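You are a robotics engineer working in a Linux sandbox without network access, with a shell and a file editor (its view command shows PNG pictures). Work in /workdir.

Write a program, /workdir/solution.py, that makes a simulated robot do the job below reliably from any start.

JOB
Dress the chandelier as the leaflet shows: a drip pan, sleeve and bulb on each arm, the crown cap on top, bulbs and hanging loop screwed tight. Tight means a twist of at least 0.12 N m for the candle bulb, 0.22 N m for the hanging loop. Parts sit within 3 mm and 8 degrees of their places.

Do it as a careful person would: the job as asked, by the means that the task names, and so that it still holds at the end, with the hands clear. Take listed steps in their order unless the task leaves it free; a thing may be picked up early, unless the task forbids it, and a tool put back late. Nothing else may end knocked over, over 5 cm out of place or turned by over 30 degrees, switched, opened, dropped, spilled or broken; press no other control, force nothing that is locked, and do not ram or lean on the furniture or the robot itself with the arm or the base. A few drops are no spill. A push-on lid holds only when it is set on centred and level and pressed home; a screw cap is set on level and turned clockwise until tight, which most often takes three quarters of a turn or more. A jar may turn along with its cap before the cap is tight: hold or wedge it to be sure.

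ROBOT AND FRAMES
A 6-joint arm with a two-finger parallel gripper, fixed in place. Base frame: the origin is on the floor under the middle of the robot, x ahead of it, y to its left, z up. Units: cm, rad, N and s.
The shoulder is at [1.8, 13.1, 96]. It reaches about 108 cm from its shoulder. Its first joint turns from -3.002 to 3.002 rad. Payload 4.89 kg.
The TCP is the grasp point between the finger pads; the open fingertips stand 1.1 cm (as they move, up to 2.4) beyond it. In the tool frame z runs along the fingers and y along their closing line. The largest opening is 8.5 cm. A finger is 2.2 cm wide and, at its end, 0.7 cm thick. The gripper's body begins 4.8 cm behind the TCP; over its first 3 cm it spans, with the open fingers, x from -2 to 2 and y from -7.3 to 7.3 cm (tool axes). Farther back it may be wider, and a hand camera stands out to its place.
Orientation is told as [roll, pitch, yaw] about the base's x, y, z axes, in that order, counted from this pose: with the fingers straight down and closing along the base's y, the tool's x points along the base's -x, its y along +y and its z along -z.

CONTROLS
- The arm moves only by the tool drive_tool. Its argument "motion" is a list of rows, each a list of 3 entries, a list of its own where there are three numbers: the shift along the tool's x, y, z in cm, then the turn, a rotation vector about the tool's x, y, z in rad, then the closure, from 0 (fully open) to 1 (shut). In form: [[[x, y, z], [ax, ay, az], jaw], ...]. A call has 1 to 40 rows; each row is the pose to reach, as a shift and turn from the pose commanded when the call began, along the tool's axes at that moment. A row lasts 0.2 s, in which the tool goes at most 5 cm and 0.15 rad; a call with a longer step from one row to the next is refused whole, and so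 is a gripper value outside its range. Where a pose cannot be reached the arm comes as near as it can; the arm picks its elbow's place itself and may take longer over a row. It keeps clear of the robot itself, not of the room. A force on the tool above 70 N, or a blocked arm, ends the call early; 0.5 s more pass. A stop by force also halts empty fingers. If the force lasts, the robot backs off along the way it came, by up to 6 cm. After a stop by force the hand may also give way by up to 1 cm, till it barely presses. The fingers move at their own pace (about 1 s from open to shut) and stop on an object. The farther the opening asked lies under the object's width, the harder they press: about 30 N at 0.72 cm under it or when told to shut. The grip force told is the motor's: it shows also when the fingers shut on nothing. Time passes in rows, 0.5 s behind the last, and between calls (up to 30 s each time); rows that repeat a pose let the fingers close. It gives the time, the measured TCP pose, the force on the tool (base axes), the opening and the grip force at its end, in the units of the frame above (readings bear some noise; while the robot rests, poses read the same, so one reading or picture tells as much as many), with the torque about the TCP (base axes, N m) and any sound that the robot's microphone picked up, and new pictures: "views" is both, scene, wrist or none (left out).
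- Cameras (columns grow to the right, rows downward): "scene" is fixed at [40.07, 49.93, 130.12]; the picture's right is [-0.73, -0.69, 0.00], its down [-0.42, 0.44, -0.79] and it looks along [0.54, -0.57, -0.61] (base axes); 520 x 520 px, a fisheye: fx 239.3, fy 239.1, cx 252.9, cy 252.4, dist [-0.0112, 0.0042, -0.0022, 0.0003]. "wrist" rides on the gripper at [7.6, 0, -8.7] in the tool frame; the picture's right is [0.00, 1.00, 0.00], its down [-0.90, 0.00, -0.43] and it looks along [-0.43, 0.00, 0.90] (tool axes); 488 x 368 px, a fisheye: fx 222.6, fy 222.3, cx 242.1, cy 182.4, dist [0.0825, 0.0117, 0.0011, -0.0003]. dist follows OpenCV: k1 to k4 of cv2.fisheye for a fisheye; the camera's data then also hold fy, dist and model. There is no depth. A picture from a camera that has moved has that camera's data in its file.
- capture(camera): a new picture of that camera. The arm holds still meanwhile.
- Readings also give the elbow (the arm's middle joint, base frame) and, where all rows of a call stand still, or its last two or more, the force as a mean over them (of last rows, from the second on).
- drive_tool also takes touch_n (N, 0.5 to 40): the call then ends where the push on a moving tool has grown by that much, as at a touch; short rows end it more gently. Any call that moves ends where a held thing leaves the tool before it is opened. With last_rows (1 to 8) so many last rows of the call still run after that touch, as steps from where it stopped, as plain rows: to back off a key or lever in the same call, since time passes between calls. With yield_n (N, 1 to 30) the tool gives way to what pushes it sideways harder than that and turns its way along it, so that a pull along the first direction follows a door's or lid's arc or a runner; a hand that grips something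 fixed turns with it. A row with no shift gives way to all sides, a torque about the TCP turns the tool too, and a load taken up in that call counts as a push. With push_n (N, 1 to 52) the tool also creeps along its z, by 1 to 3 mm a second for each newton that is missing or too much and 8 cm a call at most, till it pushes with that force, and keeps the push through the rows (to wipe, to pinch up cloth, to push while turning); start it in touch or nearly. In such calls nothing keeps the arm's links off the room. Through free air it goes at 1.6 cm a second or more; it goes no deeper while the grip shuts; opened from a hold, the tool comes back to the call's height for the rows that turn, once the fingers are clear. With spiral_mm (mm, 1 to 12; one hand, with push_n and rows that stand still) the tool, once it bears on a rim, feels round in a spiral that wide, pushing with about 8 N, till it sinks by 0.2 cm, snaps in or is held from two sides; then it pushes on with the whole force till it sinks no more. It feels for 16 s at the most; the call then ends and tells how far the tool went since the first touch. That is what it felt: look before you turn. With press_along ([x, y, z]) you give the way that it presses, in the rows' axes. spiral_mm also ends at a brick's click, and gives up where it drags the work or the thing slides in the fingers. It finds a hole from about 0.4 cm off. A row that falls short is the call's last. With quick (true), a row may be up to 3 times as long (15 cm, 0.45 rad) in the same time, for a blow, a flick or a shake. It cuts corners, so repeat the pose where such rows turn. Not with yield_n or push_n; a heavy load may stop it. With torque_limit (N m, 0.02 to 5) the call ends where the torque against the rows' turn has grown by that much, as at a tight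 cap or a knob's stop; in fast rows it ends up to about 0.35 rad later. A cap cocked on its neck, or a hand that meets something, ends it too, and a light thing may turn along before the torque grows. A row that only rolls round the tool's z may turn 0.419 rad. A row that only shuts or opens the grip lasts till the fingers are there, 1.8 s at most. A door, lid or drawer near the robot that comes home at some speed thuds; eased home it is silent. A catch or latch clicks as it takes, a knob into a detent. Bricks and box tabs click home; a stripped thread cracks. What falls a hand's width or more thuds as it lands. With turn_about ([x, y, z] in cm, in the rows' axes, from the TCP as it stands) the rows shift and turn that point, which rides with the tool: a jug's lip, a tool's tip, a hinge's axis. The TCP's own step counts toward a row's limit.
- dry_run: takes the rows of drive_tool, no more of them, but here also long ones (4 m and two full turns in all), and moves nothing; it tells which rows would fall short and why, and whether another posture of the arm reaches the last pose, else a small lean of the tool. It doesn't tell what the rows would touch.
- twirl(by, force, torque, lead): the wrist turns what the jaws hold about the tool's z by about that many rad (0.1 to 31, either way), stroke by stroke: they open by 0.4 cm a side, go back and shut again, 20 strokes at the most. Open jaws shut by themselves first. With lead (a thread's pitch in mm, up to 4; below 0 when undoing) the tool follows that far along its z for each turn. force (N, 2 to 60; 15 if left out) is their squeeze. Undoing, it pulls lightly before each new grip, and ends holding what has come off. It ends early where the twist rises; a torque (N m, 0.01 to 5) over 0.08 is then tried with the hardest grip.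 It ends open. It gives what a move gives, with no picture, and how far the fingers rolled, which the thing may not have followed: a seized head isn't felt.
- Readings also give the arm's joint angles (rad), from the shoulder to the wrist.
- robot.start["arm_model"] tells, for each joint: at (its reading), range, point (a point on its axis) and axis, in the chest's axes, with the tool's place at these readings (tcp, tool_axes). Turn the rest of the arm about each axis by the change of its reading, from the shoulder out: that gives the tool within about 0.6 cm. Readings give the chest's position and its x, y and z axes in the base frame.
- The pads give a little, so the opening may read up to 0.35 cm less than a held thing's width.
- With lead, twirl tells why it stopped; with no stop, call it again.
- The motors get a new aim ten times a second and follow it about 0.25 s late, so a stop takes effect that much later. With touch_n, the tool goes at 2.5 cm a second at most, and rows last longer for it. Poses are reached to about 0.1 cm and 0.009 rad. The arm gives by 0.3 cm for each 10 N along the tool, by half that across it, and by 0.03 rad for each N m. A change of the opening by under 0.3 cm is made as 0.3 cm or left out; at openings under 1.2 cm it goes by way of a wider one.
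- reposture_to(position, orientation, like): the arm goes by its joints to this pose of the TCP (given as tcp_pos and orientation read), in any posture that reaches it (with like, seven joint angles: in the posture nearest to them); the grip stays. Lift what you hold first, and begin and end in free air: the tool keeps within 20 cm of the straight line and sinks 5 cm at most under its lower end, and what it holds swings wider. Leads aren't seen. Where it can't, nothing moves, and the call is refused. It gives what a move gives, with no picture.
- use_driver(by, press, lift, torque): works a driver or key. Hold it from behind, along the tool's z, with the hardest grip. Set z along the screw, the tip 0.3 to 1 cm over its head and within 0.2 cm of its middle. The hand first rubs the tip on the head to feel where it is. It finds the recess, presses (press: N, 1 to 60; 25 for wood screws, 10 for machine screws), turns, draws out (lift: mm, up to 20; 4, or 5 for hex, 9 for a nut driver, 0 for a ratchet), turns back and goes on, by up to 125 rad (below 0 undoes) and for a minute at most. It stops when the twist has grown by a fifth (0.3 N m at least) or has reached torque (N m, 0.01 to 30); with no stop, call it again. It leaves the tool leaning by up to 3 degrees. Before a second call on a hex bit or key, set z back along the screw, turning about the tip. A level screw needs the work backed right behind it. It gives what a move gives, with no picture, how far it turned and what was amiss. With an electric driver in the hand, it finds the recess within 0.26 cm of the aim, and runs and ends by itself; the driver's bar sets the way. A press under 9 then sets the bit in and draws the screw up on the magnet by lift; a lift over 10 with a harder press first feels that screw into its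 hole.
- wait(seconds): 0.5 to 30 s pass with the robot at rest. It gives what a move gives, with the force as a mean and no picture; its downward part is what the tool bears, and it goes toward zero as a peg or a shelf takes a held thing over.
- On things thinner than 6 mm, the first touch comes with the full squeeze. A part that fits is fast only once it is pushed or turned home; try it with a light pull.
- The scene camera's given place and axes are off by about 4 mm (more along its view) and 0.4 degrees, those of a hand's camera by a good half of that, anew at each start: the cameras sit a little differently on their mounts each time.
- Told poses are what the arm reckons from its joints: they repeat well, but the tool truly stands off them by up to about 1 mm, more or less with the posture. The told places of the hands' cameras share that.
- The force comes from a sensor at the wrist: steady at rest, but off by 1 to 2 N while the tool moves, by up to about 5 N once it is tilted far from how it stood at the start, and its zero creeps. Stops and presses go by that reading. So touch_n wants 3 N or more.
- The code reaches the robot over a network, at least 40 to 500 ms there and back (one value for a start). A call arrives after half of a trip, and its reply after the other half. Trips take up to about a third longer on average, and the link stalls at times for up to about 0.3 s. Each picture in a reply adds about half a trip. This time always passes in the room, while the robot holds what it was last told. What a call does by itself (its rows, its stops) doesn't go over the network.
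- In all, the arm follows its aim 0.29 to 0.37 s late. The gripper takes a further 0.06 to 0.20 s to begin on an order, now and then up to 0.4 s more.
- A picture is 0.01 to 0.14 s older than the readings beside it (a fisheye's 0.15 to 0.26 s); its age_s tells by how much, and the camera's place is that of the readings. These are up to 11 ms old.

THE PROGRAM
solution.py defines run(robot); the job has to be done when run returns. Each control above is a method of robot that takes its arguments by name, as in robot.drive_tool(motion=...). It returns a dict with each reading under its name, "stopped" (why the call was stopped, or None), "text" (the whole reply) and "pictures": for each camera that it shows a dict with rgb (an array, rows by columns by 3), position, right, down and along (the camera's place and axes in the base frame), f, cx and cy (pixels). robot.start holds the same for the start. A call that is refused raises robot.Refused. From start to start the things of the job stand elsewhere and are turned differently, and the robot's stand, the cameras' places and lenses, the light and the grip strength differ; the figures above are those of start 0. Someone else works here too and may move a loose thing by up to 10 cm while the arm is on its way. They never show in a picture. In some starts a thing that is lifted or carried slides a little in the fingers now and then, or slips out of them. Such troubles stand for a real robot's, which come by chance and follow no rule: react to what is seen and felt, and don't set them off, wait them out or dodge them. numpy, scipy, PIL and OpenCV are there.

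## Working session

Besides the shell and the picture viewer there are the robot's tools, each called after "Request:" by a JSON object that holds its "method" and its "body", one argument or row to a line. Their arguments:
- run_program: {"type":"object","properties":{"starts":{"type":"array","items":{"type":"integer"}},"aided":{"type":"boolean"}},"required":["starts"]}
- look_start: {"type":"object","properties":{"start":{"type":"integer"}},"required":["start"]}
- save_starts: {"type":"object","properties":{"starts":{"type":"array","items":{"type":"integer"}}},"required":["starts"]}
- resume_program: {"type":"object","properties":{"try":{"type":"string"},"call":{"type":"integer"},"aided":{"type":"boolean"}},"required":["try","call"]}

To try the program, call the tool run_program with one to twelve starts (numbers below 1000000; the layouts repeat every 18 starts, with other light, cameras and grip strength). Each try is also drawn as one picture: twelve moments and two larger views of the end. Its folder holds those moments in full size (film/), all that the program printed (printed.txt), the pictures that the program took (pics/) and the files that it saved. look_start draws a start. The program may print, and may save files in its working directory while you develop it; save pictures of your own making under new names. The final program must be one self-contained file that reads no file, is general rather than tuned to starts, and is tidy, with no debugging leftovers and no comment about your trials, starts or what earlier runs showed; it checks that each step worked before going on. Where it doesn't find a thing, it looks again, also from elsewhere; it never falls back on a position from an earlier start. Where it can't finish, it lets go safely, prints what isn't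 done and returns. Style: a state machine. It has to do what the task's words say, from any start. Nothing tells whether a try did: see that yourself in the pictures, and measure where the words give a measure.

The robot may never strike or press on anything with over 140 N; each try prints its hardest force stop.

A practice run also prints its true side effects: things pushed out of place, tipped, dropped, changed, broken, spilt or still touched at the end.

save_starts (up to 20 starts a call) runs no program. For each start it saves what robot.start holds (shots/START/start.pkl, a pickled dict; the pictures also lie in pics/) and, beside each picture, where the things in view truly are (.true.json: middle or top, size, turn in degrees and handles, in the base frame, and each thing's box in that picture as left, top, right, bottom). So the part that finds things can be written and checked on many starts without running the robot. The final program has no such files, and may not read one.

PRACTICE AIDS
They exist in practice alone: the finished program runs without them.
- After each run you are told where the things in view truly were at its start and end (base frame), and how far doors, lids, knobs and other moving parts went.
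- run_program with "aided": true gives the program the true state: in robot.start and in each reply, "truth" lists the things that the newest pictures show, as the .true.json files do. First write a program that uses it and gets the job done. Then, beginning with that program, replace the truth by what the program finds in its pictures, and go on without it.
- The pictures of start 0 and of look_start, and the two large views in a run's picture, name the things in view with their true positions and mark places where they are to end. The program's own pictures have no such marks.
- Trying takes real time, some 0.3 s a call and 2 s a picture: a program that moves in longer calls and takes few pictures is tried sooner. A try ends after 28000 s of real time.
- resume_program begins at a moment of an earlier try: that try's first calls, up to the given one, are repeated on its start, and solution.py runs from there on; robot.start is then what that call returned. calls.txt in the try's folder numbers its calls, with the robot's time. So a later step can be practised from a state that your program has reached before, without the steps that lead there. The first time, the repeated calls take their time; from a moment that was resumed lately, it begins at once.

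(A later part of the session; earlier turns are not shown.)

```bash
cd /workdir/dev; cat src/10_head.py src/20_hand.py src/30_shapes.py
```

```text
"""Dresses a four-light chandelier: drip pans, sleeves, bulbs, crown cap, hanging loop, in the leaflet's order.

The wrist camera surveys the table and calibrates itself on the chandelier. Each part is then measured, picked,
measured again in the hand, put on and checked; bulbs and loop are turned until the wrist feels them tight.
Lengths are in cm, angles in rad, all in the base frame unless a name says otherwise.
"""
import copy
import itertools
import math
from collections import namedtuple
from dataclasses import dataclass

import cv2
import numpy as np
from scipy.spatial import cKDTree
from scipy.spatial.transform import Rotation

UP = np.array([0., 0., 1.])
TABLE = 74.0


# ---------------------------------------------------------------- geometry

def unit(v):
    return v / np.linalg.norm(v, axis=-1, keepdims=True)


def heading(angle):
    return np.array([math.cos(angle), math.sin(angle), 0.])


def bearing(v):
    return math.atan2(v[1], v[0])


def turn(vector):
    return Rotation.from_rotvec(vector).as_matrix()


def turn_of(matrix):
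    return Rotation.from_matrix(matrix).as_rotvec()


def axes(z, x):
    """The frame with this z axis whose x axis is nearest to x."""
    z = unit(np.asarray(z, float))
    x = unit(x - z * (x @ z))
    return np.column_stack([x, np.cross(z, x), z])


def shortest_turn(a, b):
    """The rotation that takes direction a to direction b."""
    normal = np.cross(a, b)
    sine = np.linalg.norm(normal)
    return turn(normal / max(sine, 1e-9) * math.atan2(sine, a @ b))


def hand_axes(azimuth, tilt=0., roll=0.):
    """Tool axes: the camera looks toward azimuth, the fingers swing that way by tilt, and the jaws slope by roll."""
    angles = np.stack(np.broadcast_arrays(roll, -tilt, azimuth), -1)
    return Rotation.from_euler('xyz', angles).as_matrix() * (-1, 1, -1)


class Pose(namedtuple('Pose', 'p R')):
    """A place p and axes R (as columns), or a whole array of them."""

    @staticmethod
    def stack(poses):
        return Pose(np.array([a.p for a in poses]), np.array([a.R for a in poses]))

    def at(self, index):
        return Pose(self.p[index], self.R[index])

    def __mul__(self, other):
        return Pose(self.p + (self.R @ other.p[..., None])[..., 0], self.R @ other.R)

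    def inverse(self):
        return Pose(-self.R.T @ self.p, self.R.T)

    def apply(self, points):
        return points @ self.R.T + self.p

    def moved(self, shift):
        p = self.p + shift
        return Pose(p, np.broadcast_to(self.R, p.shape + (3,)).copy())

    def turned(self, rotation, about):
        return Pose(about + rotation @ (self.p - about), rotation @ self.R)

    def blend(self, other, share):
        return Pose(self.p + share * (other.p - self.p), self.R @ turn(share * turn_of(self.R.T @ other.R)))

    def gap(self, other):
        """Distance and angle to another pose."""
        return np.linalg.norm(other.p - self.p), np.linalg.norm(turn_of(self.R.T @ other.R))


def along(poses, step, angle):
    """The straight legs between poses, cut into pieces no longer than step and angle; without the first pose."""
    cut = []
    for a, b in zip(poses, poses[1:]):
        distance, swing = a.gap(b)
        n = max(1, math.ceil(distance / step), math.ceil(swing / angle))
        cut += [a.blend(b, i / n) for i in range(1, n)] + [b]
    return cut


class Kinematics:
    """Closed-form model of the six-joint arm, sized from the robot's own description."""
    LIVE = [0, 1, 3, 4, 5, 6]

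    def __init__(self, start):
        model = start['arm_model']
        point, axis = np.array(model['point'])[self.LIVE], np.array(model['axis'])[self.LIVE]
        self.low, self.high = np.array(model['range'])[self.LIVE].T
        self.origin = np.array(start['chest position']) + point[0]

        def across(v):
            return np.linalg.norm(v - axis[1] * (v @ axis[1]))
        wrist = point[4] + axis[4] * ((point[5] - point[4]) @ axis[4])
        self.upper, self.fore = across(point[2] - point[1]), across(point[3] - point[2])
        self.side = (wrist - point[0]) @ axis[1]
        self.link = across(wrist - point[3])
        self.hand = np.linalg.norm(np.array(model['tcp']) - wrist)

    def chain(self, q):
        """For joint angles (n, 6): the tool's poses, and the arm's links as pairs of end points (n, 4, 2, 3)."""
        zero = np.zeros(len(q))
        out = np.stack([np.cos(q[:, 0]), np.sin(q[:, 0]), zero], 1)
        side = np.stack([-out[:, 1], out[:, 0], zero], 1)

        def lean(a):
            return out * np.sin(a)[:, None] + UP * np.cos(a)[:, None]
        pitch = q[:, 1] + q[:, 2] - q[:, 3]
        elbow = self.origin + self.upper * lean(q[:, 1])
        end = elbow + self.fore * lean(q[:, 1] + q[:, 2])
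        link = lean(pitch + np.pi / 2)
        knee = end + self.side * side
        wrist = knee + self.link * link
        z = lean(pitch + np.pi) * np.sin(q[:, 4:5]) + side * np.cos(q[:, 4:5])
        x = -link * np.cos(q[:, 5:]) - np.cross(z, link) * np.sin(q[:, 5:])
        links = np.array([[elbow, end], [end - 2 * side, knee], [knee - 2 * link, wrist], [wrist - 2 * z, wrist + 12 * z]])
        return Pose(wrist + self.hand * z, np.stack([x, np.cross(z, x), z], 2)), links.transpose(2, 0, 1, 3)

    def solve(self, poses):
        """Joint angles (n, 6) for poses, and how far (rad) each stays from limits and singular postures."""
        p, R = poses.p.reshape(-1, 3), poses.R.reshape(-1, 3, 3)
        x, z = R[:, :, 0], R[:, :, 2]
        w = p - self.hand * z - self.origin
        flat = np.maximum(np.hypot(w[:, 0], w[:, 1]), self.side + 1e-6)
        q1 = np.arctan2(w[:, 1], w[:, 0]) - np.arcsin(self.side / flat)
        out = np.stack([np.cos(q1), np.sin(q1), 0 * q1], 1)
        q5 = np.arccos(np.clip(z[:, 1] * out[:, 0] - z[:, 0] * out[:, 1], -1, 1))
        pitch = np.arctan2(-(z * out).sum(1), -z[:, 2])
        link = out * np.cos(pitch)[:, None] - UP * np.sin(pitch)[:, None]
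        q6 = np.arctan2(-(x * np.cross(z, link)).sum(1), -(x * link).sum(1))
        w = w - self.link * link
        r, h = (w * out).sum(1), w[:, 2]
        bend = (r * r + h * h - self.upper ** 2 - self.fore ** 2) / (2 * self.upper * self.fore)
        q3 = np.arccos(np.clip(bend, -1, 1))
        q2 = np.arctan2(r, h) - np.arctan2(self.fore * np.sin(q3), self.upper + self.fore * np.cos(q3))
        q = np.stack([q1, q2, q3, q2 + q3 - pitch, q5, q6], 1)
        slack = np.minimum(q - self.low, self.high - q).min(1) - .04
        return q, np.minimum.reduce([slack, q3 - .15, 2.55 - q3, q5 - .35, np.pi - .35 - q5])

    def outward(self, point):
        """The azimuth in which the arm points when the hand is over this point."""
        w = point[:2] - self.origin[:2]
        return bearing(w) - math.asin(min(1., self.side / np.linalg.norm(w)))


# ---------------------------------------------------------------- the hand

OPEN = 8.5
PAD = 1.1           # half the width of a finger pad


def fingertip(opening):
    """How far the fingertips stand beyond the TCP; the linkage pushes them out as it closes."""
    return math.sqrt(5.71 ** 2 - (opening / 2 - .54) ** 2) - 3.19


def hand_boxes(opening):
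    """Boxes (n, 2, 3: low and high corner) that enclose the gripper and its camera, in the tool frame."""
    h, tip = opening / 2, fingertip(opening)
    wide = 6.4 + .12 * opening
    finger = [[(-PAD, h, tip - 1.6), (PAD, h + .8, tip)],
              [(-1.3, h, tip - 4.2), (1.3, h + 1.45, tip - 1.6)],
              [(-2, h, -4.8), (2, h + 3.2, tip - 4)],
              [(-2, h, -4.8), (2, (h + 3.2 + wide) / 2, -3.1)]]
    mirrored = [[(a[0], -b[1], a[2]), (b[0], -a[1], b[2])] for a, b in finger]
    body = [[(-2, -wide, -9.9), (2, wide, -4.8)],
            [(-5.9, -2.2, -12.8), (3.3, 2.2, -6.4)],
            [(3.3, -1., -13.2), (7., 1., -10.5)],
            [(6.3, -1.6, -12.2), (10.2, 1.6, -8.2)]]
    return np.array(finger + mirrored + body)




def hand_gap(poses, opening, spheres):
    """How far the hand stays from some spheres in each of a row of poses, up to a few cm."""
    gap, boxes, middles = np.full(len(poses.p), 3.), hand_boxes(opening), poses.p - 4 * poses.R[:, :, 2]
    spheres = spheres[((spheres[:, :3] > middles.min(0) - 17) & (spheres[:, :3] < middles.max(0) + 17)).all(1)]
    local = np.float32(spheres[:, :3]) @ np.float32(poses.R) - np.float32(poses.p[:, None] @ poses.R)
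    x, y, z = local[..., 0], local[..., 1], local[..., 2]
    pose, sphere = np.nonzero((abs(x - 2) < 11) & (abs(y) < 10.5) & (abs(z + 5.5) < 11))
    x, y, z = (abs(v[pose, sphere] - np.float32((low + high) / 2)[:, None]) - np.float32((high - low) / 2)[:, None]
               for v, (low, high) in zip((x, y, z), boxes.T))
    outside = np.sqrt(np.maximum(x, 0) ** 2 + np.maximum(y, 0) ** 2 + np.maximum(z, 0) ** 2)
    np.minimum.at(gap, pose, (outside + np.minimum(np.maximum(np.maximum(x, y), z), 0)).min(0) - spheres[sphere, 3])
    return gap
# ---------------------------------------------------------------- the things

def lathe(*profile, at=(0, 0)):
    """Points on the surface of revolution with these (radius, height) corners."""
    a = np.linspace(0, 2 * np.pi, 40, endpoint=False)
    return np.vstack([np.column_stack([at[0] + r * np.cos(a), at[1] + r * np.sin(a), 0 * a + z]) for r, z in profile])


def corners(low, high):
    return np.array(list(itertools.product(*zip(low, high))), float)


def hoop(radius, z, size, n):
    """Spheres (rows of x, y, z, radius) round a level circle."""
    return np.array([[*(radius * heading(2 * np.pi * i / n))[:2], z, size] for i in range(n)])


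def beads(*path):
    """Overlapping spheres along a path of (x, y, z, radius)."""
    path = np.array(path, float)
    return np.vstack([np.linspace(a, b, 2 + int(np.linalg.norm((b - a)[:3]) / min(a[3], b[3])), endpoint=False)
                      for a, b in zip(path, path[1:])] + [path[-1:]])


def slab(length, width, top, size):
    """Spheres that fill a plate up to its top."""
    x, y = (np.linspace(size * .8 - s / 2, s / 2 - size * .8, round(s / size / 1.3)) for s in (length, width))
    return np.array([[a, b, top - size * .85, size] for a in x for b in y])


def placed(pose, spheres):
    return np.column_stack([pose.apply(spheres[:, :3]), spheres[:, 3]])


def fourfold(spheres):
    return np.vstack([placed(Pose(np.zeros(3), turn(UP * i * np.pi / 2)), spheres) for i in range(4)])


# A shape has convex pieces, each with its colour, for its outline; spheres for clearance; and its ways of resting.
# A part's own z is its axis, and its origin is the end that goes on first.
@dataclass(eq=False)
class Shape:
    name: str
    pieces: list
    spheres: np.ndarray
    rests: list


UPRIGHT = Pose(np.zeros(3), np.eye(3))


def lying(middle, height, droop=0.):
    """Resting along x, with the axis at this height at its middle."""
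    R = turn([0, np.pi / 2 + droop, 0]) @ turn(UP * np.pi / 2)
    return Pose(UP * height - R @ (UP * middle), R)


GLASS = [(.9, 2.2), (1.42, 3.3), (1.68, 4.3), (1.74, 5.15), (1.66, 6.1), (1.42, 7.2), (.92, 8.5), (.28, 9.6), (.1, 9.7)]
RING = placed(Pose(UP * 3.9, turn([np.pi / 2, 0, 0])), hoop(1.695, 0, .385, 32))
BALL = np.array([heading(i * 2.4) * math.sqrt(1 - z * z) + UP * z for i, z in enumerate(np.linspace(-1, 1, 60))])

PAN = Shape('drip pan', [('bronze', lathe((1.2, 0), (2.8, .88), (2.8, 1.55)))],
            np.vstack([hoop(2.4, 1.2, .45, 24), hoop(1.6, .55, .5, 14)]), [UPRIGHT])
SLEEVE = Shape('candle sleeve', [('pale', lathe((1.26, 0), (1.26, 7.12)))],
               np.vstack([beads((0, 0, 1.2, 1.28), (0, 0, 5.9, 1.28)), hoop(.9, 6.8, .38, 10), hoop(.9, .3, .38, 10)]),
               [UPRIGHT, lying(3.55, 1.2)])
BULB = Shape('candle bulb', [('white', lathe(*GLASS)), ('white', lathe((.85, 1.5), (.9, 2.3))),
                             ('pale', lathe((.25, 0), (.53, .4), (.53, 1.6)))],
             beads((0, 0, .5, .58), (0, 0, 1.3, .6), (0, 0, 2.2, 1.05), (0, 0, 3.5, 1.45), (0, 0, 5.15, 1.75),
                   (0, 0, 7, 1.42), (0, 0, 8.4, .92), (0, 0, 9.3, .42)), [lying(4.85, 1.73)])
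CAP = Shape('crown cap', [('bronze', lathe((2.36, 0), (2.36, .9), (.9, 1.5)))],
            np.vstack([hoop(1.98, .48, .47, 20), hoop(1.1, .9, .55, 10)]), [UPRIGHT])
LOOP = Shape('hanging loop', [('pale', lathe((1.4, 0), (1.4, .9), (1.15, 1.55), (.7, 2.2))),
                              ('pale', (RING[:, None, :3] + .385 * BALL).reshape(-1, 3))],
             np.vstack([RING, hoop(.97, .45, .47, 10), [[0, 0, 1.15, 1.2]]]), [lying(3., 1., .227)])
ORDER = [PAN] * 4 + [SLEEVE] * 4 + [BULB] * 4 + [CAP, LOOP]

SOCKET_RADIUS, SOCKET_TOP, STUD_TOP = 14., 15.88, 25.92
SOCKET = Shape('socket', [('dark', lathe((.9, 8.78), (.9, SOCKET_TOP)))],
               np.vstack([beads((0, 0, 9.4, .95), (0, 0, SOCKET_TOP - .9, .95)), hoop(.6, SOCKET_TOP - .3, .35, 8)]), [])
STUD = Shape('stud', [('brass', lathe((.47, 23.3), (.47, STUD_TOP)))], beads((0, 0, 23.5, .5), (0, 0, STUD_TOP - .4, .5)), [])
SOCKETS = Shape('sockets', [('dark', SOCKET.pieces[0][1] + SOCKET_RADIUS * heading(i * np.pi / 2)) for i in range(4)],
                fourfold(SOCKET.spheres + (SOCKET_RADIUS, 0, 0, 0)), [UPRIGHT])
DIAGONAL = Pose(np.zeros(3), turn(UP * np.pi / 4))
ARM = [(2.4, 6), (3.4, 7), (4.65, 7.3), (5.7, 6.5), (8.2, 3.7), (9.5, 2.75), (11, 2.35), (12.5, 2.9), (13.4, 4.2), (14, 6.3), (14, 8)]
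WIRE = [(7.4, 4.9), (6.5, 7.85), (5.9, 11.1), (5.4, 18.1), (4.9, 20.4), (3.75, 21.7), (2.3, 22.1)]
BRANCH = np.vstack([beads(*((r, 0, z, .48) for r, z in ARM)), beads(*((r, 0, z, .45) for r, z in WIRE)),
                    hoop(.8, 8.4, .45, 8) + (SOCKET_RADIUS, 0, 0, 0)])
STEM = np.vstack([beads((0, 0, 1, 1.7), (0, 0, 6, 2.1)), hoop(2, 7.4, .7, 14), beads((0, 0, 8, .9), (0, 0, 21, .9)),
                  hoop(1.3, 22.5, .85, 10), hoop(1.3, 21.6, .85, 10)])
CHANDELIER = Shape('chandelier', SOCKETS.pieces + STUD.pieces + [('dark', DIAGONAL.apply(corners((-6, -6, 0), (6, 6, .6))))],
                   np.vstack([SOCKETS.spheres, STUD.spheres, fourfold(BRANCH), STEM, placed(DIAGONAL, slab(12, 12, .85, .6))]),
                   [UPRIGHT])

BLOCK = Shape('bulb block', [('wood', corners((-14, -3, 0), (14, 3, 2.6)))],
              np.vstack([slab(28, 6, 2.6, .65), slab(28, 6, 1.4, .65)]), [UPRIGHT])
BOARD = Shape('peg board', [('wood', corners((-14, -3, 0), (14, 3, 1.2)))],
              np.vstack([slab(28, 6, 1.2, .65)] + [[[x, 0, 2.1, .75]] for x in (-11, -3.65, 3.65, 11)]), [UPRIGHT])
LEANING = Pose(np.array([0, 9.1, 12.7]), turn([.947, 0, 0]))
LEAFLET = Shape('leaflet', [('white', LEANING.apply(corners((-20.9, -15.6, -.1), (20.9, 15.6, 0)))),
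                            ('white', corners((-20.9, 0, 0), (20.9, 18.2, .1)))],
                np.vstack([placed(LEANING, slab(42.4, 31.8, .4, 1.4)), beads((-20, 2, 0, 1.3), (-20, 17.5, 0, 1.3)),
                           beads((20, 2, 0, 1.3), (20, 17.5, 0, 1.3))]), [UPRIGHT])


def station(height, tilt=0.):
    return Pose(UP * height, turn([tilt, 0, 0]))


# A grip closes across the z axis of a frame in the part, centred on its origin unless aside says otherwise. Its pitch,
# in degrees, is the angle between the fingers and this axis, positive with the camera low: best, least and greatest.
# A part goes onto the chandelier only in a firm grip; the others serve to move it out of a corner.
Grip = namedtuple('Grip', 'frame width best least most firm aside', defaults=(False, 0.))
EYE = station(3.9, -1.798)
GRIPS = {PAN: [Grip(station(1.3), 5.55, 0, 0, 48, True)],
         SLEEVE: [Grip(station(6.), 2.5, 10, 0, 150, True), Grip(station(4.4), 2.5, 45, 30, 150, True)],
         BULB: [Grip(station(5.15), 3.45, 45, 0, 150, True), Grip(station(7.2), 3.3, 90, 25, 150),
                Grip(station(3.2), 3.3, 90, 25, 150), Grip(station(.7), 1.3, 100, 60, 155)],
         CAP: [Grip(station(.7), 4.7, 0, 0, 30, True)],
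         LOOP: [Grip(station(.7), 2.6, 68, 60, 155, True), Grip(EYE, 4.15, 0, 0, 30),
                Grip(EYE, 1.45, 0, 0, 30, aside=1.4), Grip(EYE, 1.45, 0, 0, 30, aside=-1.4)]}

# How a part is mounted: what shows of its post; and the heights of its origin above the table where it meets the
# post, below which it is surely on, where it comes to rest, and where it ends.
Mount = namedtuple('Mount', 'post entry caught rest home')
SLEEVED = Shape('sleeved socket', [('pale', lathe((1.26, 9.4), (1.26, 16.27)))], SOCKET.spheres, [])
CAPPED = Shape('capped stud', STUD.pieces + [('bronze', CAP.pieces[0][1] + UP * 23.27)], STUD.spheres, [])
MOUNTS = {PAN: Mount(SOCKET, SOCKET_TOP, 13., 8.8, 8.8),
          SLEEVE: Mount(SOCKET, SOCKET_TOP, 12.5, 9.15, 9.15),
          BULB: Mount(SLEEVED, 16.27, 15.75, 15.55, 14.85),
          CAP: Mount(STUD, STUD_TOP, 23.9, 23.27, 23.27),
          LOOP: Mount(CAPPED, STUD_TOP, 25.78, 25.6, 24.7)}

# How a part is screwed: the height on it that the fingertips reach down to, its width there, the openings that hold
# and clear it, the hand's tilts in degrees, the thread's lead per turn, and the twist in N m that it is given.
Thread = namedtuple('Thread', 'height width holding clearing tilts lead twist')
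THREADS = {BULB: Thread(3.9, 3.45, 2.95, 5., (0, 8, 16, 24, 32, 40), .25, .19),
           LOOP: Thread(2.75, .77, 0., 5.5, (0,), .15, .38)}
```

```bash
cd /workdir/dev; cat src/40_view.py src/50_world.py
```

```text
# ---------------------------------------------------------------- seeing

# Colours as (brightness, its spread, blueness, its spread), in log ratios to the table's blue.
COLOURS = {'table': (-.1, .4, 0., .085), 'dark': (-.95, .27, -.28, .12), 'bronze': (-.1, .28, -.53, .055),
           'pale': (.12, .25, -.39, .055), 'white': (.62, .17, -.32, .09), 'wood': (.15, .3, -.76, .08),
           'brass': (0., .4, -1.25, .25)}
# How a colour's outline shows, going outward: as weights of lighter, darker, bluer and less blue.
CONTRAST = {'dark': (1, 0, 0, 0), 'white': (0, .6, 1, 0), 'brass': (0, 0, .7, 0), 'wood': (0, 0, 1.2, 0),
            'pale': (.3, .35, 1.6, 1.2), 'bronze': (.3, .3, 1.6, .6)}
ON_TABLE = (1., 1., .005, 1e-4, 1e-4, 1.)

# Match is the share of the visible outline that lies on an edge; seen counts the views by the share that they show.
Fit = namedtuple('Fit', 'pose match seen')


class Edges(namedtuple('Edges', 'points normals offset good seen')):
    """Outline points, their normals in pixels per cm, the offsets and strengths of their edges, and the share in sight."""

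    def slope(self, centre, frame):
        """How many pixels each point moves outward for shifts along, and turns about, the axes of frame."""
        return np.hstack([self.normals @ frame, np.cross(self.points - centre, self.normals) @ frame])


class View:
    """One picture with its camera. Pixels that the hand covers are never used."""

    def __init__(self, picture, blue=None, tool=None, opening=OPEN):
        self.told = Pose(np.array(picture['position'], float), axes(picture['along'], np.array(picture['right'], float)))
        self.camera, self.tool = self.told, tool
        self.focal, self.centre = np.array([picture['f'], picture['fy']]), np.array([picture['cx'], picture['cy']])
        self.lens = np.append(np.array(picture['dist'])[::-1], 1.)
        rgb = picture['rgb'].astype(np.float32) + 4
        smooth = cv2.GaussianBlur(rgb, (0, 0), .9)
        self.blue = self.table_colour(smooth, blue)
        self.rgb = cv2.GaussianBlur(rgb, (0, 0), .6) / self.blue
        ratio = np.log(smooth / self.blue)
        light, tint = ratio.mean(2), ratio[..., 2] - ratio[..., 0]
        odds = np.stack([np.exp(-((light - a) / b) ** 2 / 2 - ((tint - c) / d) ** 2 / 2) for a, b, c, d in COLOURS.values()])
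        self.colour = dict(zip(COLOURS, odds / (odds.sum(0) + .002)))
        self.colour.update(other=1 - self.colour['table'], pale=self.colour['pale'] + .7 * self.colour['white'])
        self.free = np.zeros(light.shape, np.uint8)
        cv2.circle(self.free, tuple(int(c) for c in self.centre), int(self.focal[0] * 1.13), 1, -1)
        self.free[:2] = self.free[-2:] = self.free[:, :2] = self.free[:, -2:] = 0
        if tool is not None:
            for low, high in hand_boxes(opening)[:-2]:
                edges = np.linspace(corners(low, high), corners(low, high)[:, None], 6).reshape(-1, 3)
                cv2.fillConvexPoly(self.free, cv2.convexHull(self.pixels(tool.apply(edges)).astype(np.int32)), 0)
            self.free = cv2.erode(self.free, np.ones((5, 5), np.uint8))

    @staticmethod
    def table_colour(rgb, known):
        red, green, blue = np.moveaxis(rgb[::2, ::2], 2, 0)
        tint = np.log(blue / red)
        bluish = (green > 45) & (green > 1.06 * red) & (tint > .11)
        if known is not None:
            bluish &= abs(tint - math.log(known[2] / known[0])) < .08
        if known is not None and bluish.mean() < .1 or not bluish.any():
            return known if known is not None else np.float32([100, 118, 132])
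        return np.median(rgb[::2, ::2][bluish], 0)

    def pixels(self, points):
        local = (points - self.camera.p) @ self.camera.R
        off = np.hypot(local[..., 0], local[..., 1]) + 1e-9
        angle = np.minimum(np.arctan2(off, local[..., 2]), 1.7)
        return local[..., :2] * (angle * np.polyval(self.lens, angle * angle) / off)[..., None] * self.focal + self.centre

    @staticmethod
    def sample(image, pixels):
        return cv2.remap(image, pixels.astype(np.float32), None, cv2.INTER_LINEAR)

    def clear_of(self, spheres):
        """The mask of usable pixels that show none of these spheres."""
        mask = self.free.copy()
        sizes = 1.1 * spheres[:, 3] * self.focal[0] / np.linalg.norm(spheres[:, :3] - self.camera.p, axis=1) + 1
        for centre, size in zip(np.rint(self.pixels(spheres[:, :3])).astype(int).tolist(), np.rint(sizes).astype(int).tolist()):
            cv2.circle(mask, centre, size, 0, -1)
        return mask

    def outline(self, shape, pose):
        """Points on a shape's outline, about two pixels apart, with their outward normals and their pieces' numbers."""
        eye, found = self.camera.p, []
        for piece in (pose.apply(cloud) for _, cloud in shape.pieces):
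            local = (piece - eye) @ axes(piece.mean(0) - eye, np.array([1., .1, .01]))
            start = piece[cv2.convexHull((local[:, :2] / local[:, 2:]).astype(np.float32), returnPoints=False)[:, 0]]
            run = np.roll(start, -1, 0) - start
            normal = np.cross(unit(start + run - eye), unit(start - eye))
            reach = np.append(0, np.cumsum(np.linalg.norm(normal, axis=1)))
            place = np.interp(np.arange(0, reach[-1], max(2 / self.focal[0], reach[-1] / 160)), reach, np.arange(len(reach)))
            side = place.astype(int)
            found.append((start[side] + run[side] * (place - side)[:, None], unit(normal)[side], unit(normal)))
        points, normals = (np.vstack([f[i] for f in found]) for i in (0, 1))
        owner = np.repeat(np.arange(len(found)), [len(f[0]) for f in found])
        keep = np.ones(len(points), bool)
        for i, (_, _, sides) in enumerate(found):
            keep &= (owner == i) | ((unit(points - eye) @ sides.T).max(1) > 1.5 / self.focal[0])
        return points[keep], normals[keep], owner[keep]

    def edges(self, shape, pose, mask, span):
        """The nearest good edge across a shape's outline, at each point of it that the mask leaves in sight."""
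        points, normals, owner = self.outline(shape, pose)
        seen = self.sample(mask, self.pixels(points)[None])[0] > 0
        points, normals, owner = points[seen], normals[seen], owner[seen]
        if not seen.any():
            return Edges(points, normals, np.zeros(0), np.zeros(0), 0.)
        pixel = np.linalg.norm(points - self.camera.p, axis=1, keepdims=True) / self.focal[0]
        steps = np.arange(-math.ceil(2 * span) - 2., math.ceil(2 * span) + 3.)
        profile = self.sample(self.rgb, self.pixels(points[:, None] + steps[:, None] * (normals * pixel)[:, None]))
        rise = (profile[:, 2:] - profile[:, :-2]) / (profile.mean((1, 2), keepdims=True) + .2)
        light, tint = rise.mean(2), rise[..., 2] - rise[..., 0]
        expected = np.array([CONTRAST[colour] for colour, _ in shape.pieces])[owner]
        strength = (np.maximum([light, -light, tint, -tint], 0) * expected.T[:, :, None]).sum(0)
        before, here, after = strength[:, :-2], strength[:, 1:-1], strength[:, 2:]
        offset = steps[2:-2] + np.clip((after - before) / (2 * np.maximum(2 * here - before - after, 1e-6)), -.5, .5)
        good = np.where((here >= before) & (here >= after), np.clip(here / .2 - .15, 0, 1), 0)
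        best = np.arange(len(points)), (good * np.exp(-(offset / span) ** 2 / 2)).argmax(1)
        return Edges(points, normals / pixel, offset[best], good[best], seen.mean())


def settle(found, slopes, span, spread, change):
    """One robust least-squares step of some parameters toward the edges found, and how well the edges then match."""
    slope, prior = np.vstack(slopes), np.diag(np.array(spread, float) ** -2)
    offset, good = np.concatenate([e.offset for e in found]), np.concatenate([e.good for e in found])
    step = np.zeros(len(change))
    for _ in range(3):
        weighted = slope.T * (good / (1 + ((offset - slope @ step) * 1.6 / span) ** 2) ** 2 / span ** 2)
        step = np.linalg.solve(weighted @ slope + prior, weighted @ offset - prior @ change)
    return change + step, (good * np.exp(-(offset - slope @ step) ** 2 / 2)).sum() / (len(good) + 4)


def fit(shape, pose, views, masks=None, spread=ON_TABLE, frame=np.eye(3), spans=(4, 3, 2, 1.5, 1, 1)):
    """Moves a shape until its outline lies on the edges in the views.

    Spread is how far the pose may be off, as three shifts and three turns along the axes of frame."""
    middle, first, change = shape.spheres[:, :3].mean(0), pose, np.zeros(6)
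    for span in spans:
        found = [view.edges(shape, pose, mask, span) for view, mask in zip(views, masks or [v.free for v in views])]
        change, match = settle(found, [e.slope(pose.apply(middle), frame) for e in found], span, spread, change)
        pose = first.turned(turn(frame @ change[3:]), first.apply(middle)).moved(frame @ change[:3])
    return Fit(pose, match, sum(e.seen for e in found))


def calibrate(pose, views):
    """Fits the chandelier and the camera's true seat on the hand together. Gives the fit and that seat."""
    first, change = pose, np.zeros(12)
    for span in (4, 3, 3, 2, 2, 1.5, 1, 1, 1):
        found = [view.edges(CHANDELIER, pose, view.free, span) for view in views]
        slopes = [np.hstack([e.slope(pose.p, np.eye(3)), -e.slope(*view.camera)]) for e, view in zip(found, views)]
        change, match = settle(found, slopes, span, (1, 1, 1e-4, 1e-6, 1e-6, .1, .1, .1, .2, .0015, .0015, .0015), change)
        pose, seat = Pose(first.p + change[:3], turn(change[3:6]) @ first.R), Pose(change[6:9], turn(change[9:]))
        for view in views:
            view.camera = view.told * seat
    return Fit(pose, match, sum(e.seen for e in found)), seat


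class Plan:
    """What the views show at a given height, laid out on a level grid and averaged."""

    def __init__(self, views, masks, low, high, cell):
        self.views, self.masks, self.low, self.cell = views, masks, np.array(low[:2]), cell
        self.grid = np.stack(np.meshgrid(*(np.arange(a, b, cell) for a, b in zip(low[:2], high[:2])), [0.]), -1)[:, :, 0]
        self.maps = {}

    def layer(self, z, colour):
        """The mean share of a colour in each cell at height z; nearer views count more, and unseen cells get little."""
        if z not in self.maps:
            points = (self.grid + UP * z).astype(np.float32)
            pixels = [view.pixels(points).astype(np.float32) for view in self.views]
            self.maps[z] = pixels, [View.sample(mask, at) * np.minimum(45 ** 2 / ((points - view.camera.p) ** 2).sum(2), 2)
                                    for view, mask, at in zip(self.views, self.masks, pixels)]
        pixels, weights = self.maps[z]
        share = sum(View.sample(view.colour[colour], at) * w for view, at, w in zip(self.views, pixels, weights))
        return ((share + .015) / (sum(weights) + .1)).astype(np.float32)

    def search(self, shape, rest, z, yaws, floor, count, inside=None, colour=None):
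        """The best places for a resting shape, as poses, judged by its footprint at height z above the table."""
        spheres = placed(rest, shape.spheres)
        spheres = spheres[abs(spheres[:, 2] - z) < spheres[:, 3] + 1]
        n = int((np.linalg.norm(spheres[:, :2], axis=1) + spheres[:, 3]).max() / self.cell + 1.2 / self.cell)
        cells = np.stack(np.meshgrid(*[np.arange(-n, n + 1) * self.cell] * 2), -1)
        gap = (np.linalg.norm(cells[:, :, None] - spheres[:, :2], axis=3) - spheres[:, 3]).min(2).astype(np.float32)
        share = self.layer(TABLE + z, colour or shape.pieces[0][0])
        scores = []
        for yaw in yaws:
            turned = cv2.warpAffine(gap, cv2.getRotationMatrix2D((n, n), -math.degrees(yaw), 1), gap.shape, borderValue=9)
            body, border = (k.astype(np.float32) / k.sum() for k in (turned < -.05, abs(turned - .7) < .35))
            scores.append(cv2.filter2D(share, -1, body - .8 * border))
        score, which = np.max(scores, 0), np.argmax(scores, 0)
        peaks = (score > floor) & (score >= cv2.dilate(score, np.ones((int(2.4 / self.cell) | 1,) * 2, np.uint8)))
        if inside is not None:
            peaks[peaks] = inside(self.grid[peaks])
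        order = np.argsort(-score[peaks])[:count]
        return [Pose(p + UP * TABLE, turn(UP * yaws[i])) * rest for p, i in zip(self.grid[peaks][order], which[peaks][order])]
# ---------------------------------------------------------------- what is where

class Thing:
    def __init__(self, shape, pose):
        self.shape, self.pose = shape, pose
        self.failures = 0

    @property
    def spheres(self):
        return placed(self.pose, self.shape.spheres)

    @property
    def middle(self):
        return self.spheres[:, :3].mean(0)


def reversed_pose(shape, pose):
    """The pose of a lying part that is turned end for end."""
    return pose.turned(turn(UP * np.pi), pose.apply(UP * (shape.spheres[:, 2].max() + .4) / 2 + UP * .3 * (shape is BULB)))


def touching(a, b):
    """How far two sets of spheres stay apart; below zero where they overlap."""
    return (np.linalg.norm(a[:, None, :3] - b[:, :3], axis=2) - a[:, None, 3] - b[:, 3]).min()


def largest_patch(cells, grain):
    """The largest connected patch among the marked cells, without what is thinner than grain; all cells if there is none."""
    count, labels, stats, _ = cv2.connectedComponentsWithStats(cv2.morphologyEx(np.uint8(cells), cv2.MORPH_OPEN, np.ones((grain, grain))))
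    return labels == (1 + stats[1:, 4].argmax() if count > 1 else 0)


class World:
    """The table, the chandelier, the furnishings and the parts, as last seen."""
    SEARCHES = [(BULB, 0, 1.75, 15, .35), (PAN, 0, 1.1, 1, .25), (CAP, 0, 1., 1, .25),
                (SLEEVE, 0, 5., 1, .2), (SLEEVE, 1, 1.3, 12, .3), (LOOP, 0, 1., 24, .3)]

    def __init__(self):
        self.chandelier = self.table = self.half = None
        self.furnishings, self.loose, self.fitted = [], [], []

    def things(self, *without):
        return [t for t in [self.chandelier] + self.furnishings + self.fitted + self.loose if t and t not in without]

    def spheres(self, *without):
        return np.vstack([t.spheres for t in self.things(*without)] + [np.zeros((0, 4))])

    def posts(self, shape):
        """The points on the table under the posts that still lack a part of this shape."""
        spots = [SOCKET_RADIUS * heading(i * np.pi / 2) for i in range(4)] if ORDER.count(shape) > 1 else [np.zeros(3)]
        return [p for p in self.chandelier.pose.apply(np.array(spots))
                if not any(t.shape is shape and np.linalg.norm((t.pose.p - p)[:2]) < 3 for t in self.fitted)]

    def masks(self, views, things):
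        """For each view the pixels that these things leave clear; the chandelier's flat foot hides nothing."""
        spheres = np.vstack([t.spheres[t.spheres[:, 2] > TABLE + .6] if t is self.chandelier else t.spheres for t in things])
        return [view.clear_of(spheres) for view in views]

    def sight(self, view, target, *without):
        """The pixels of a view in which nothing stands before the target, given as spheres."""
        spheres = self.spheres(*without)
        nearer = np.linalg.norm(spheres[:, :3] - view.camera.p, axis=1) < np.linalg.norm(target[:, :3] - view.camera.p, axis=1).mean()
        spheres = spheres[nearer & (spheres[:, 2] > target[:, 2].min())]
        apart = (np.linalg.norm(spheres[:, None, :3] - target[:, :3], axis=2) - target[:, 3]).min(1) > .5
        return view.clear_of(spheres[apart])

    def on_table(self, points, margin=0.):
        return (abs((points - self.table.p) @ self.table.R)[..., :2] + margin < self.half).all(-1)

    def ground(self, point):
        """The height of the highest thing that may bear a part at this place."""
        x, y, _ = abs(self.chandelier.pose.inverse().apply(point))
        tops = [t.shape.pieces[0][1][:, 2].max() for t in self.furnishings
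                if t.shape is not LEAFLET and (abs(t.pose.inverse().apply(point))[:2] < (15, 4)).all()]
        return TABLE + max(tops + [.75 * (x + y < 9.9)])

    def find_chandelier(self, views):
        plan = Plan(views, [v.free for v in views], (-60, -110), (120, 110), .5)
        fits = [fit(CHANDELIER, pose, views) for pose in plan.search(SOCKETS, UPRIGHT, 13, np.radians(np.arange(0, 90, 2)), .3, 4)]
        fits = [f for f in fits if f.match > .4 and f.seen > 1]
        if fits:
            self.chandelier = Thing(CHANDELIER, max(fits, key=lambda f: f.match).pose)
        return bool(fits)

    def find_furnishings(self, views):
        """The table's edges, the two wooden racks and the leaflet."""
        centre, self.furnishings = self.chandelier.pose.p, []
        masks = self.masks(views, [self.chandelier] + self.fitted)
        plan = Plan(views, masks, centre - 85, centre + 85, .5)
        middle, size, angle = cv2.minAreaRect(np.float32(plan.grid[largest_patch(plan.layer(TABLE, 'table') > .4, 5)][:, :2]))
        back = heading(math.radians(angle + 90 * (size[0] > size[1])))
        self.table = Pose(np.array([*middle, TABLE]), axes(UP, np.cross(back, UP) * np.sign(back[:2] @ middle)))
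        self.half = np.array([max(size), min(size)]) / 2
        for pose in plan.search(BLOCK, UPRIGHT, 2, np.radians(np.arange(0, 180, 5)), .42, 4, self.on_table):
            found, shape = max(((fit(s, pose, views, masks, spans=(6, 4, 3, 2, 1, 1)), s) for s in (BLOCK, BOARD)), key=lambda f: f[0].match)
            if found.match > .5 and all(t.shape is not shape for t in self.furnishings):
                self.furnishings.append(Thing(shape, found.pose))
        masks = self.masks(views, [self.chandelier] + self.fitted + self.furnishings)
        plan = Plan(views, masks, centre - 85, centre + 85, .5)
        yaws = bearing(self.table.R[:, 0]) + np.radians(np.arange(-60, 61, 3))
        fits = [fit(LEAFLET, pose, views, masks, (3, 3, .005, 1e-4, 1e-4, 1), spans=(12, 8, 6, 4, 3, 2, 1, 1))
                for pose in plan.search(LEAFLET, UPRIGHT, 0, yaws, .4, 3, lambda p: self.on_table(p, 12), 'other')]
        self.furnishings += [Thing(LEAFLET, f.pose) for f in sorted(fits, key=lambda f: -f.match)[:1]]

    def measure(self, shape, pose, views, masks):
        """Fits a resting part; one that stands on something else may stand at any height."""
        spheres = placed(pose, shape.spheres)
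        rise, lean = (.1, .01) if (spheres[:, 2] - spheres[:, 3]).min() > TABLE + .3 else (.005, 1e-4)
        return fit(shape, pose, views, masks, (1, 1, rise, lean, lean, 1 if abs(pose.R[2, 2]) < .9 else 1e-4))

    def find_parts(self, views):
        """All parts that are not yet on the chandelier. Gives the names of those that stay missing."""
        tall = [self.chandelier] + self.fitted + [t for t in self.furnishings if t.shape is LEAFLET]
        masks = self.masks(views, tall)
        reach = self.table.apply(corners((*-self.half, 0), (*self.half, 0)))
        plan, candidates = Plan(views, masks, reach.min(0) - 3, reach.max(0) + 3, .3), []
        wanted = [shape for shape in ORDER]
        for thing in self.fitted:
            wanted.remove(thing.shape)
        for shape, rest, z, turns, floor in (s for s in self.SEARCHES if s[0] in wanted):
            yaws = np.arange(turns) * (2 if shape is LOOP else 1) * np.pi / turns
            for pose in plan.search(shape, shape.rests[rest], z, yaws, floor, 24 if z > 3 else 12, lambda p: self.on_table(p, -1)):
                lifts = {0., self.ground(Thing(shape, pose).middle) - TABLE}
                for start, lift in itertools.product([pose] + [reversed_pose(shape, pose)] * (shape is BULB), lifts):
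                    candidates.append((shape, self.measure(shape, start.moved(UP * lift), views, masks)))
        candidates += [(t.shape, self.measure(t.shape, t.pose, views, masks)) for t in self.loose]
        self.loose = []
        for threshold in (.72, .55):
            for shape, found in sorted(candidates, key=lambda c: -c[1].match):
                thing = Thing(shape, found.pose)
                if found.match > threshold and found.seen > .8 and shape in wanted and touching(thing.spheres, self.spheres()) > -.8:
                    self.loose.append(thing)
                    wanted.remove(shape)
            masks = self.masks(views, tall + self.loose)
            candidates = [(s, self.measure(s, f.pose, views, masks)) for s, f in candidates if s in wanted and f.match > .25]
        return [shape.name for shape in wanted]
```

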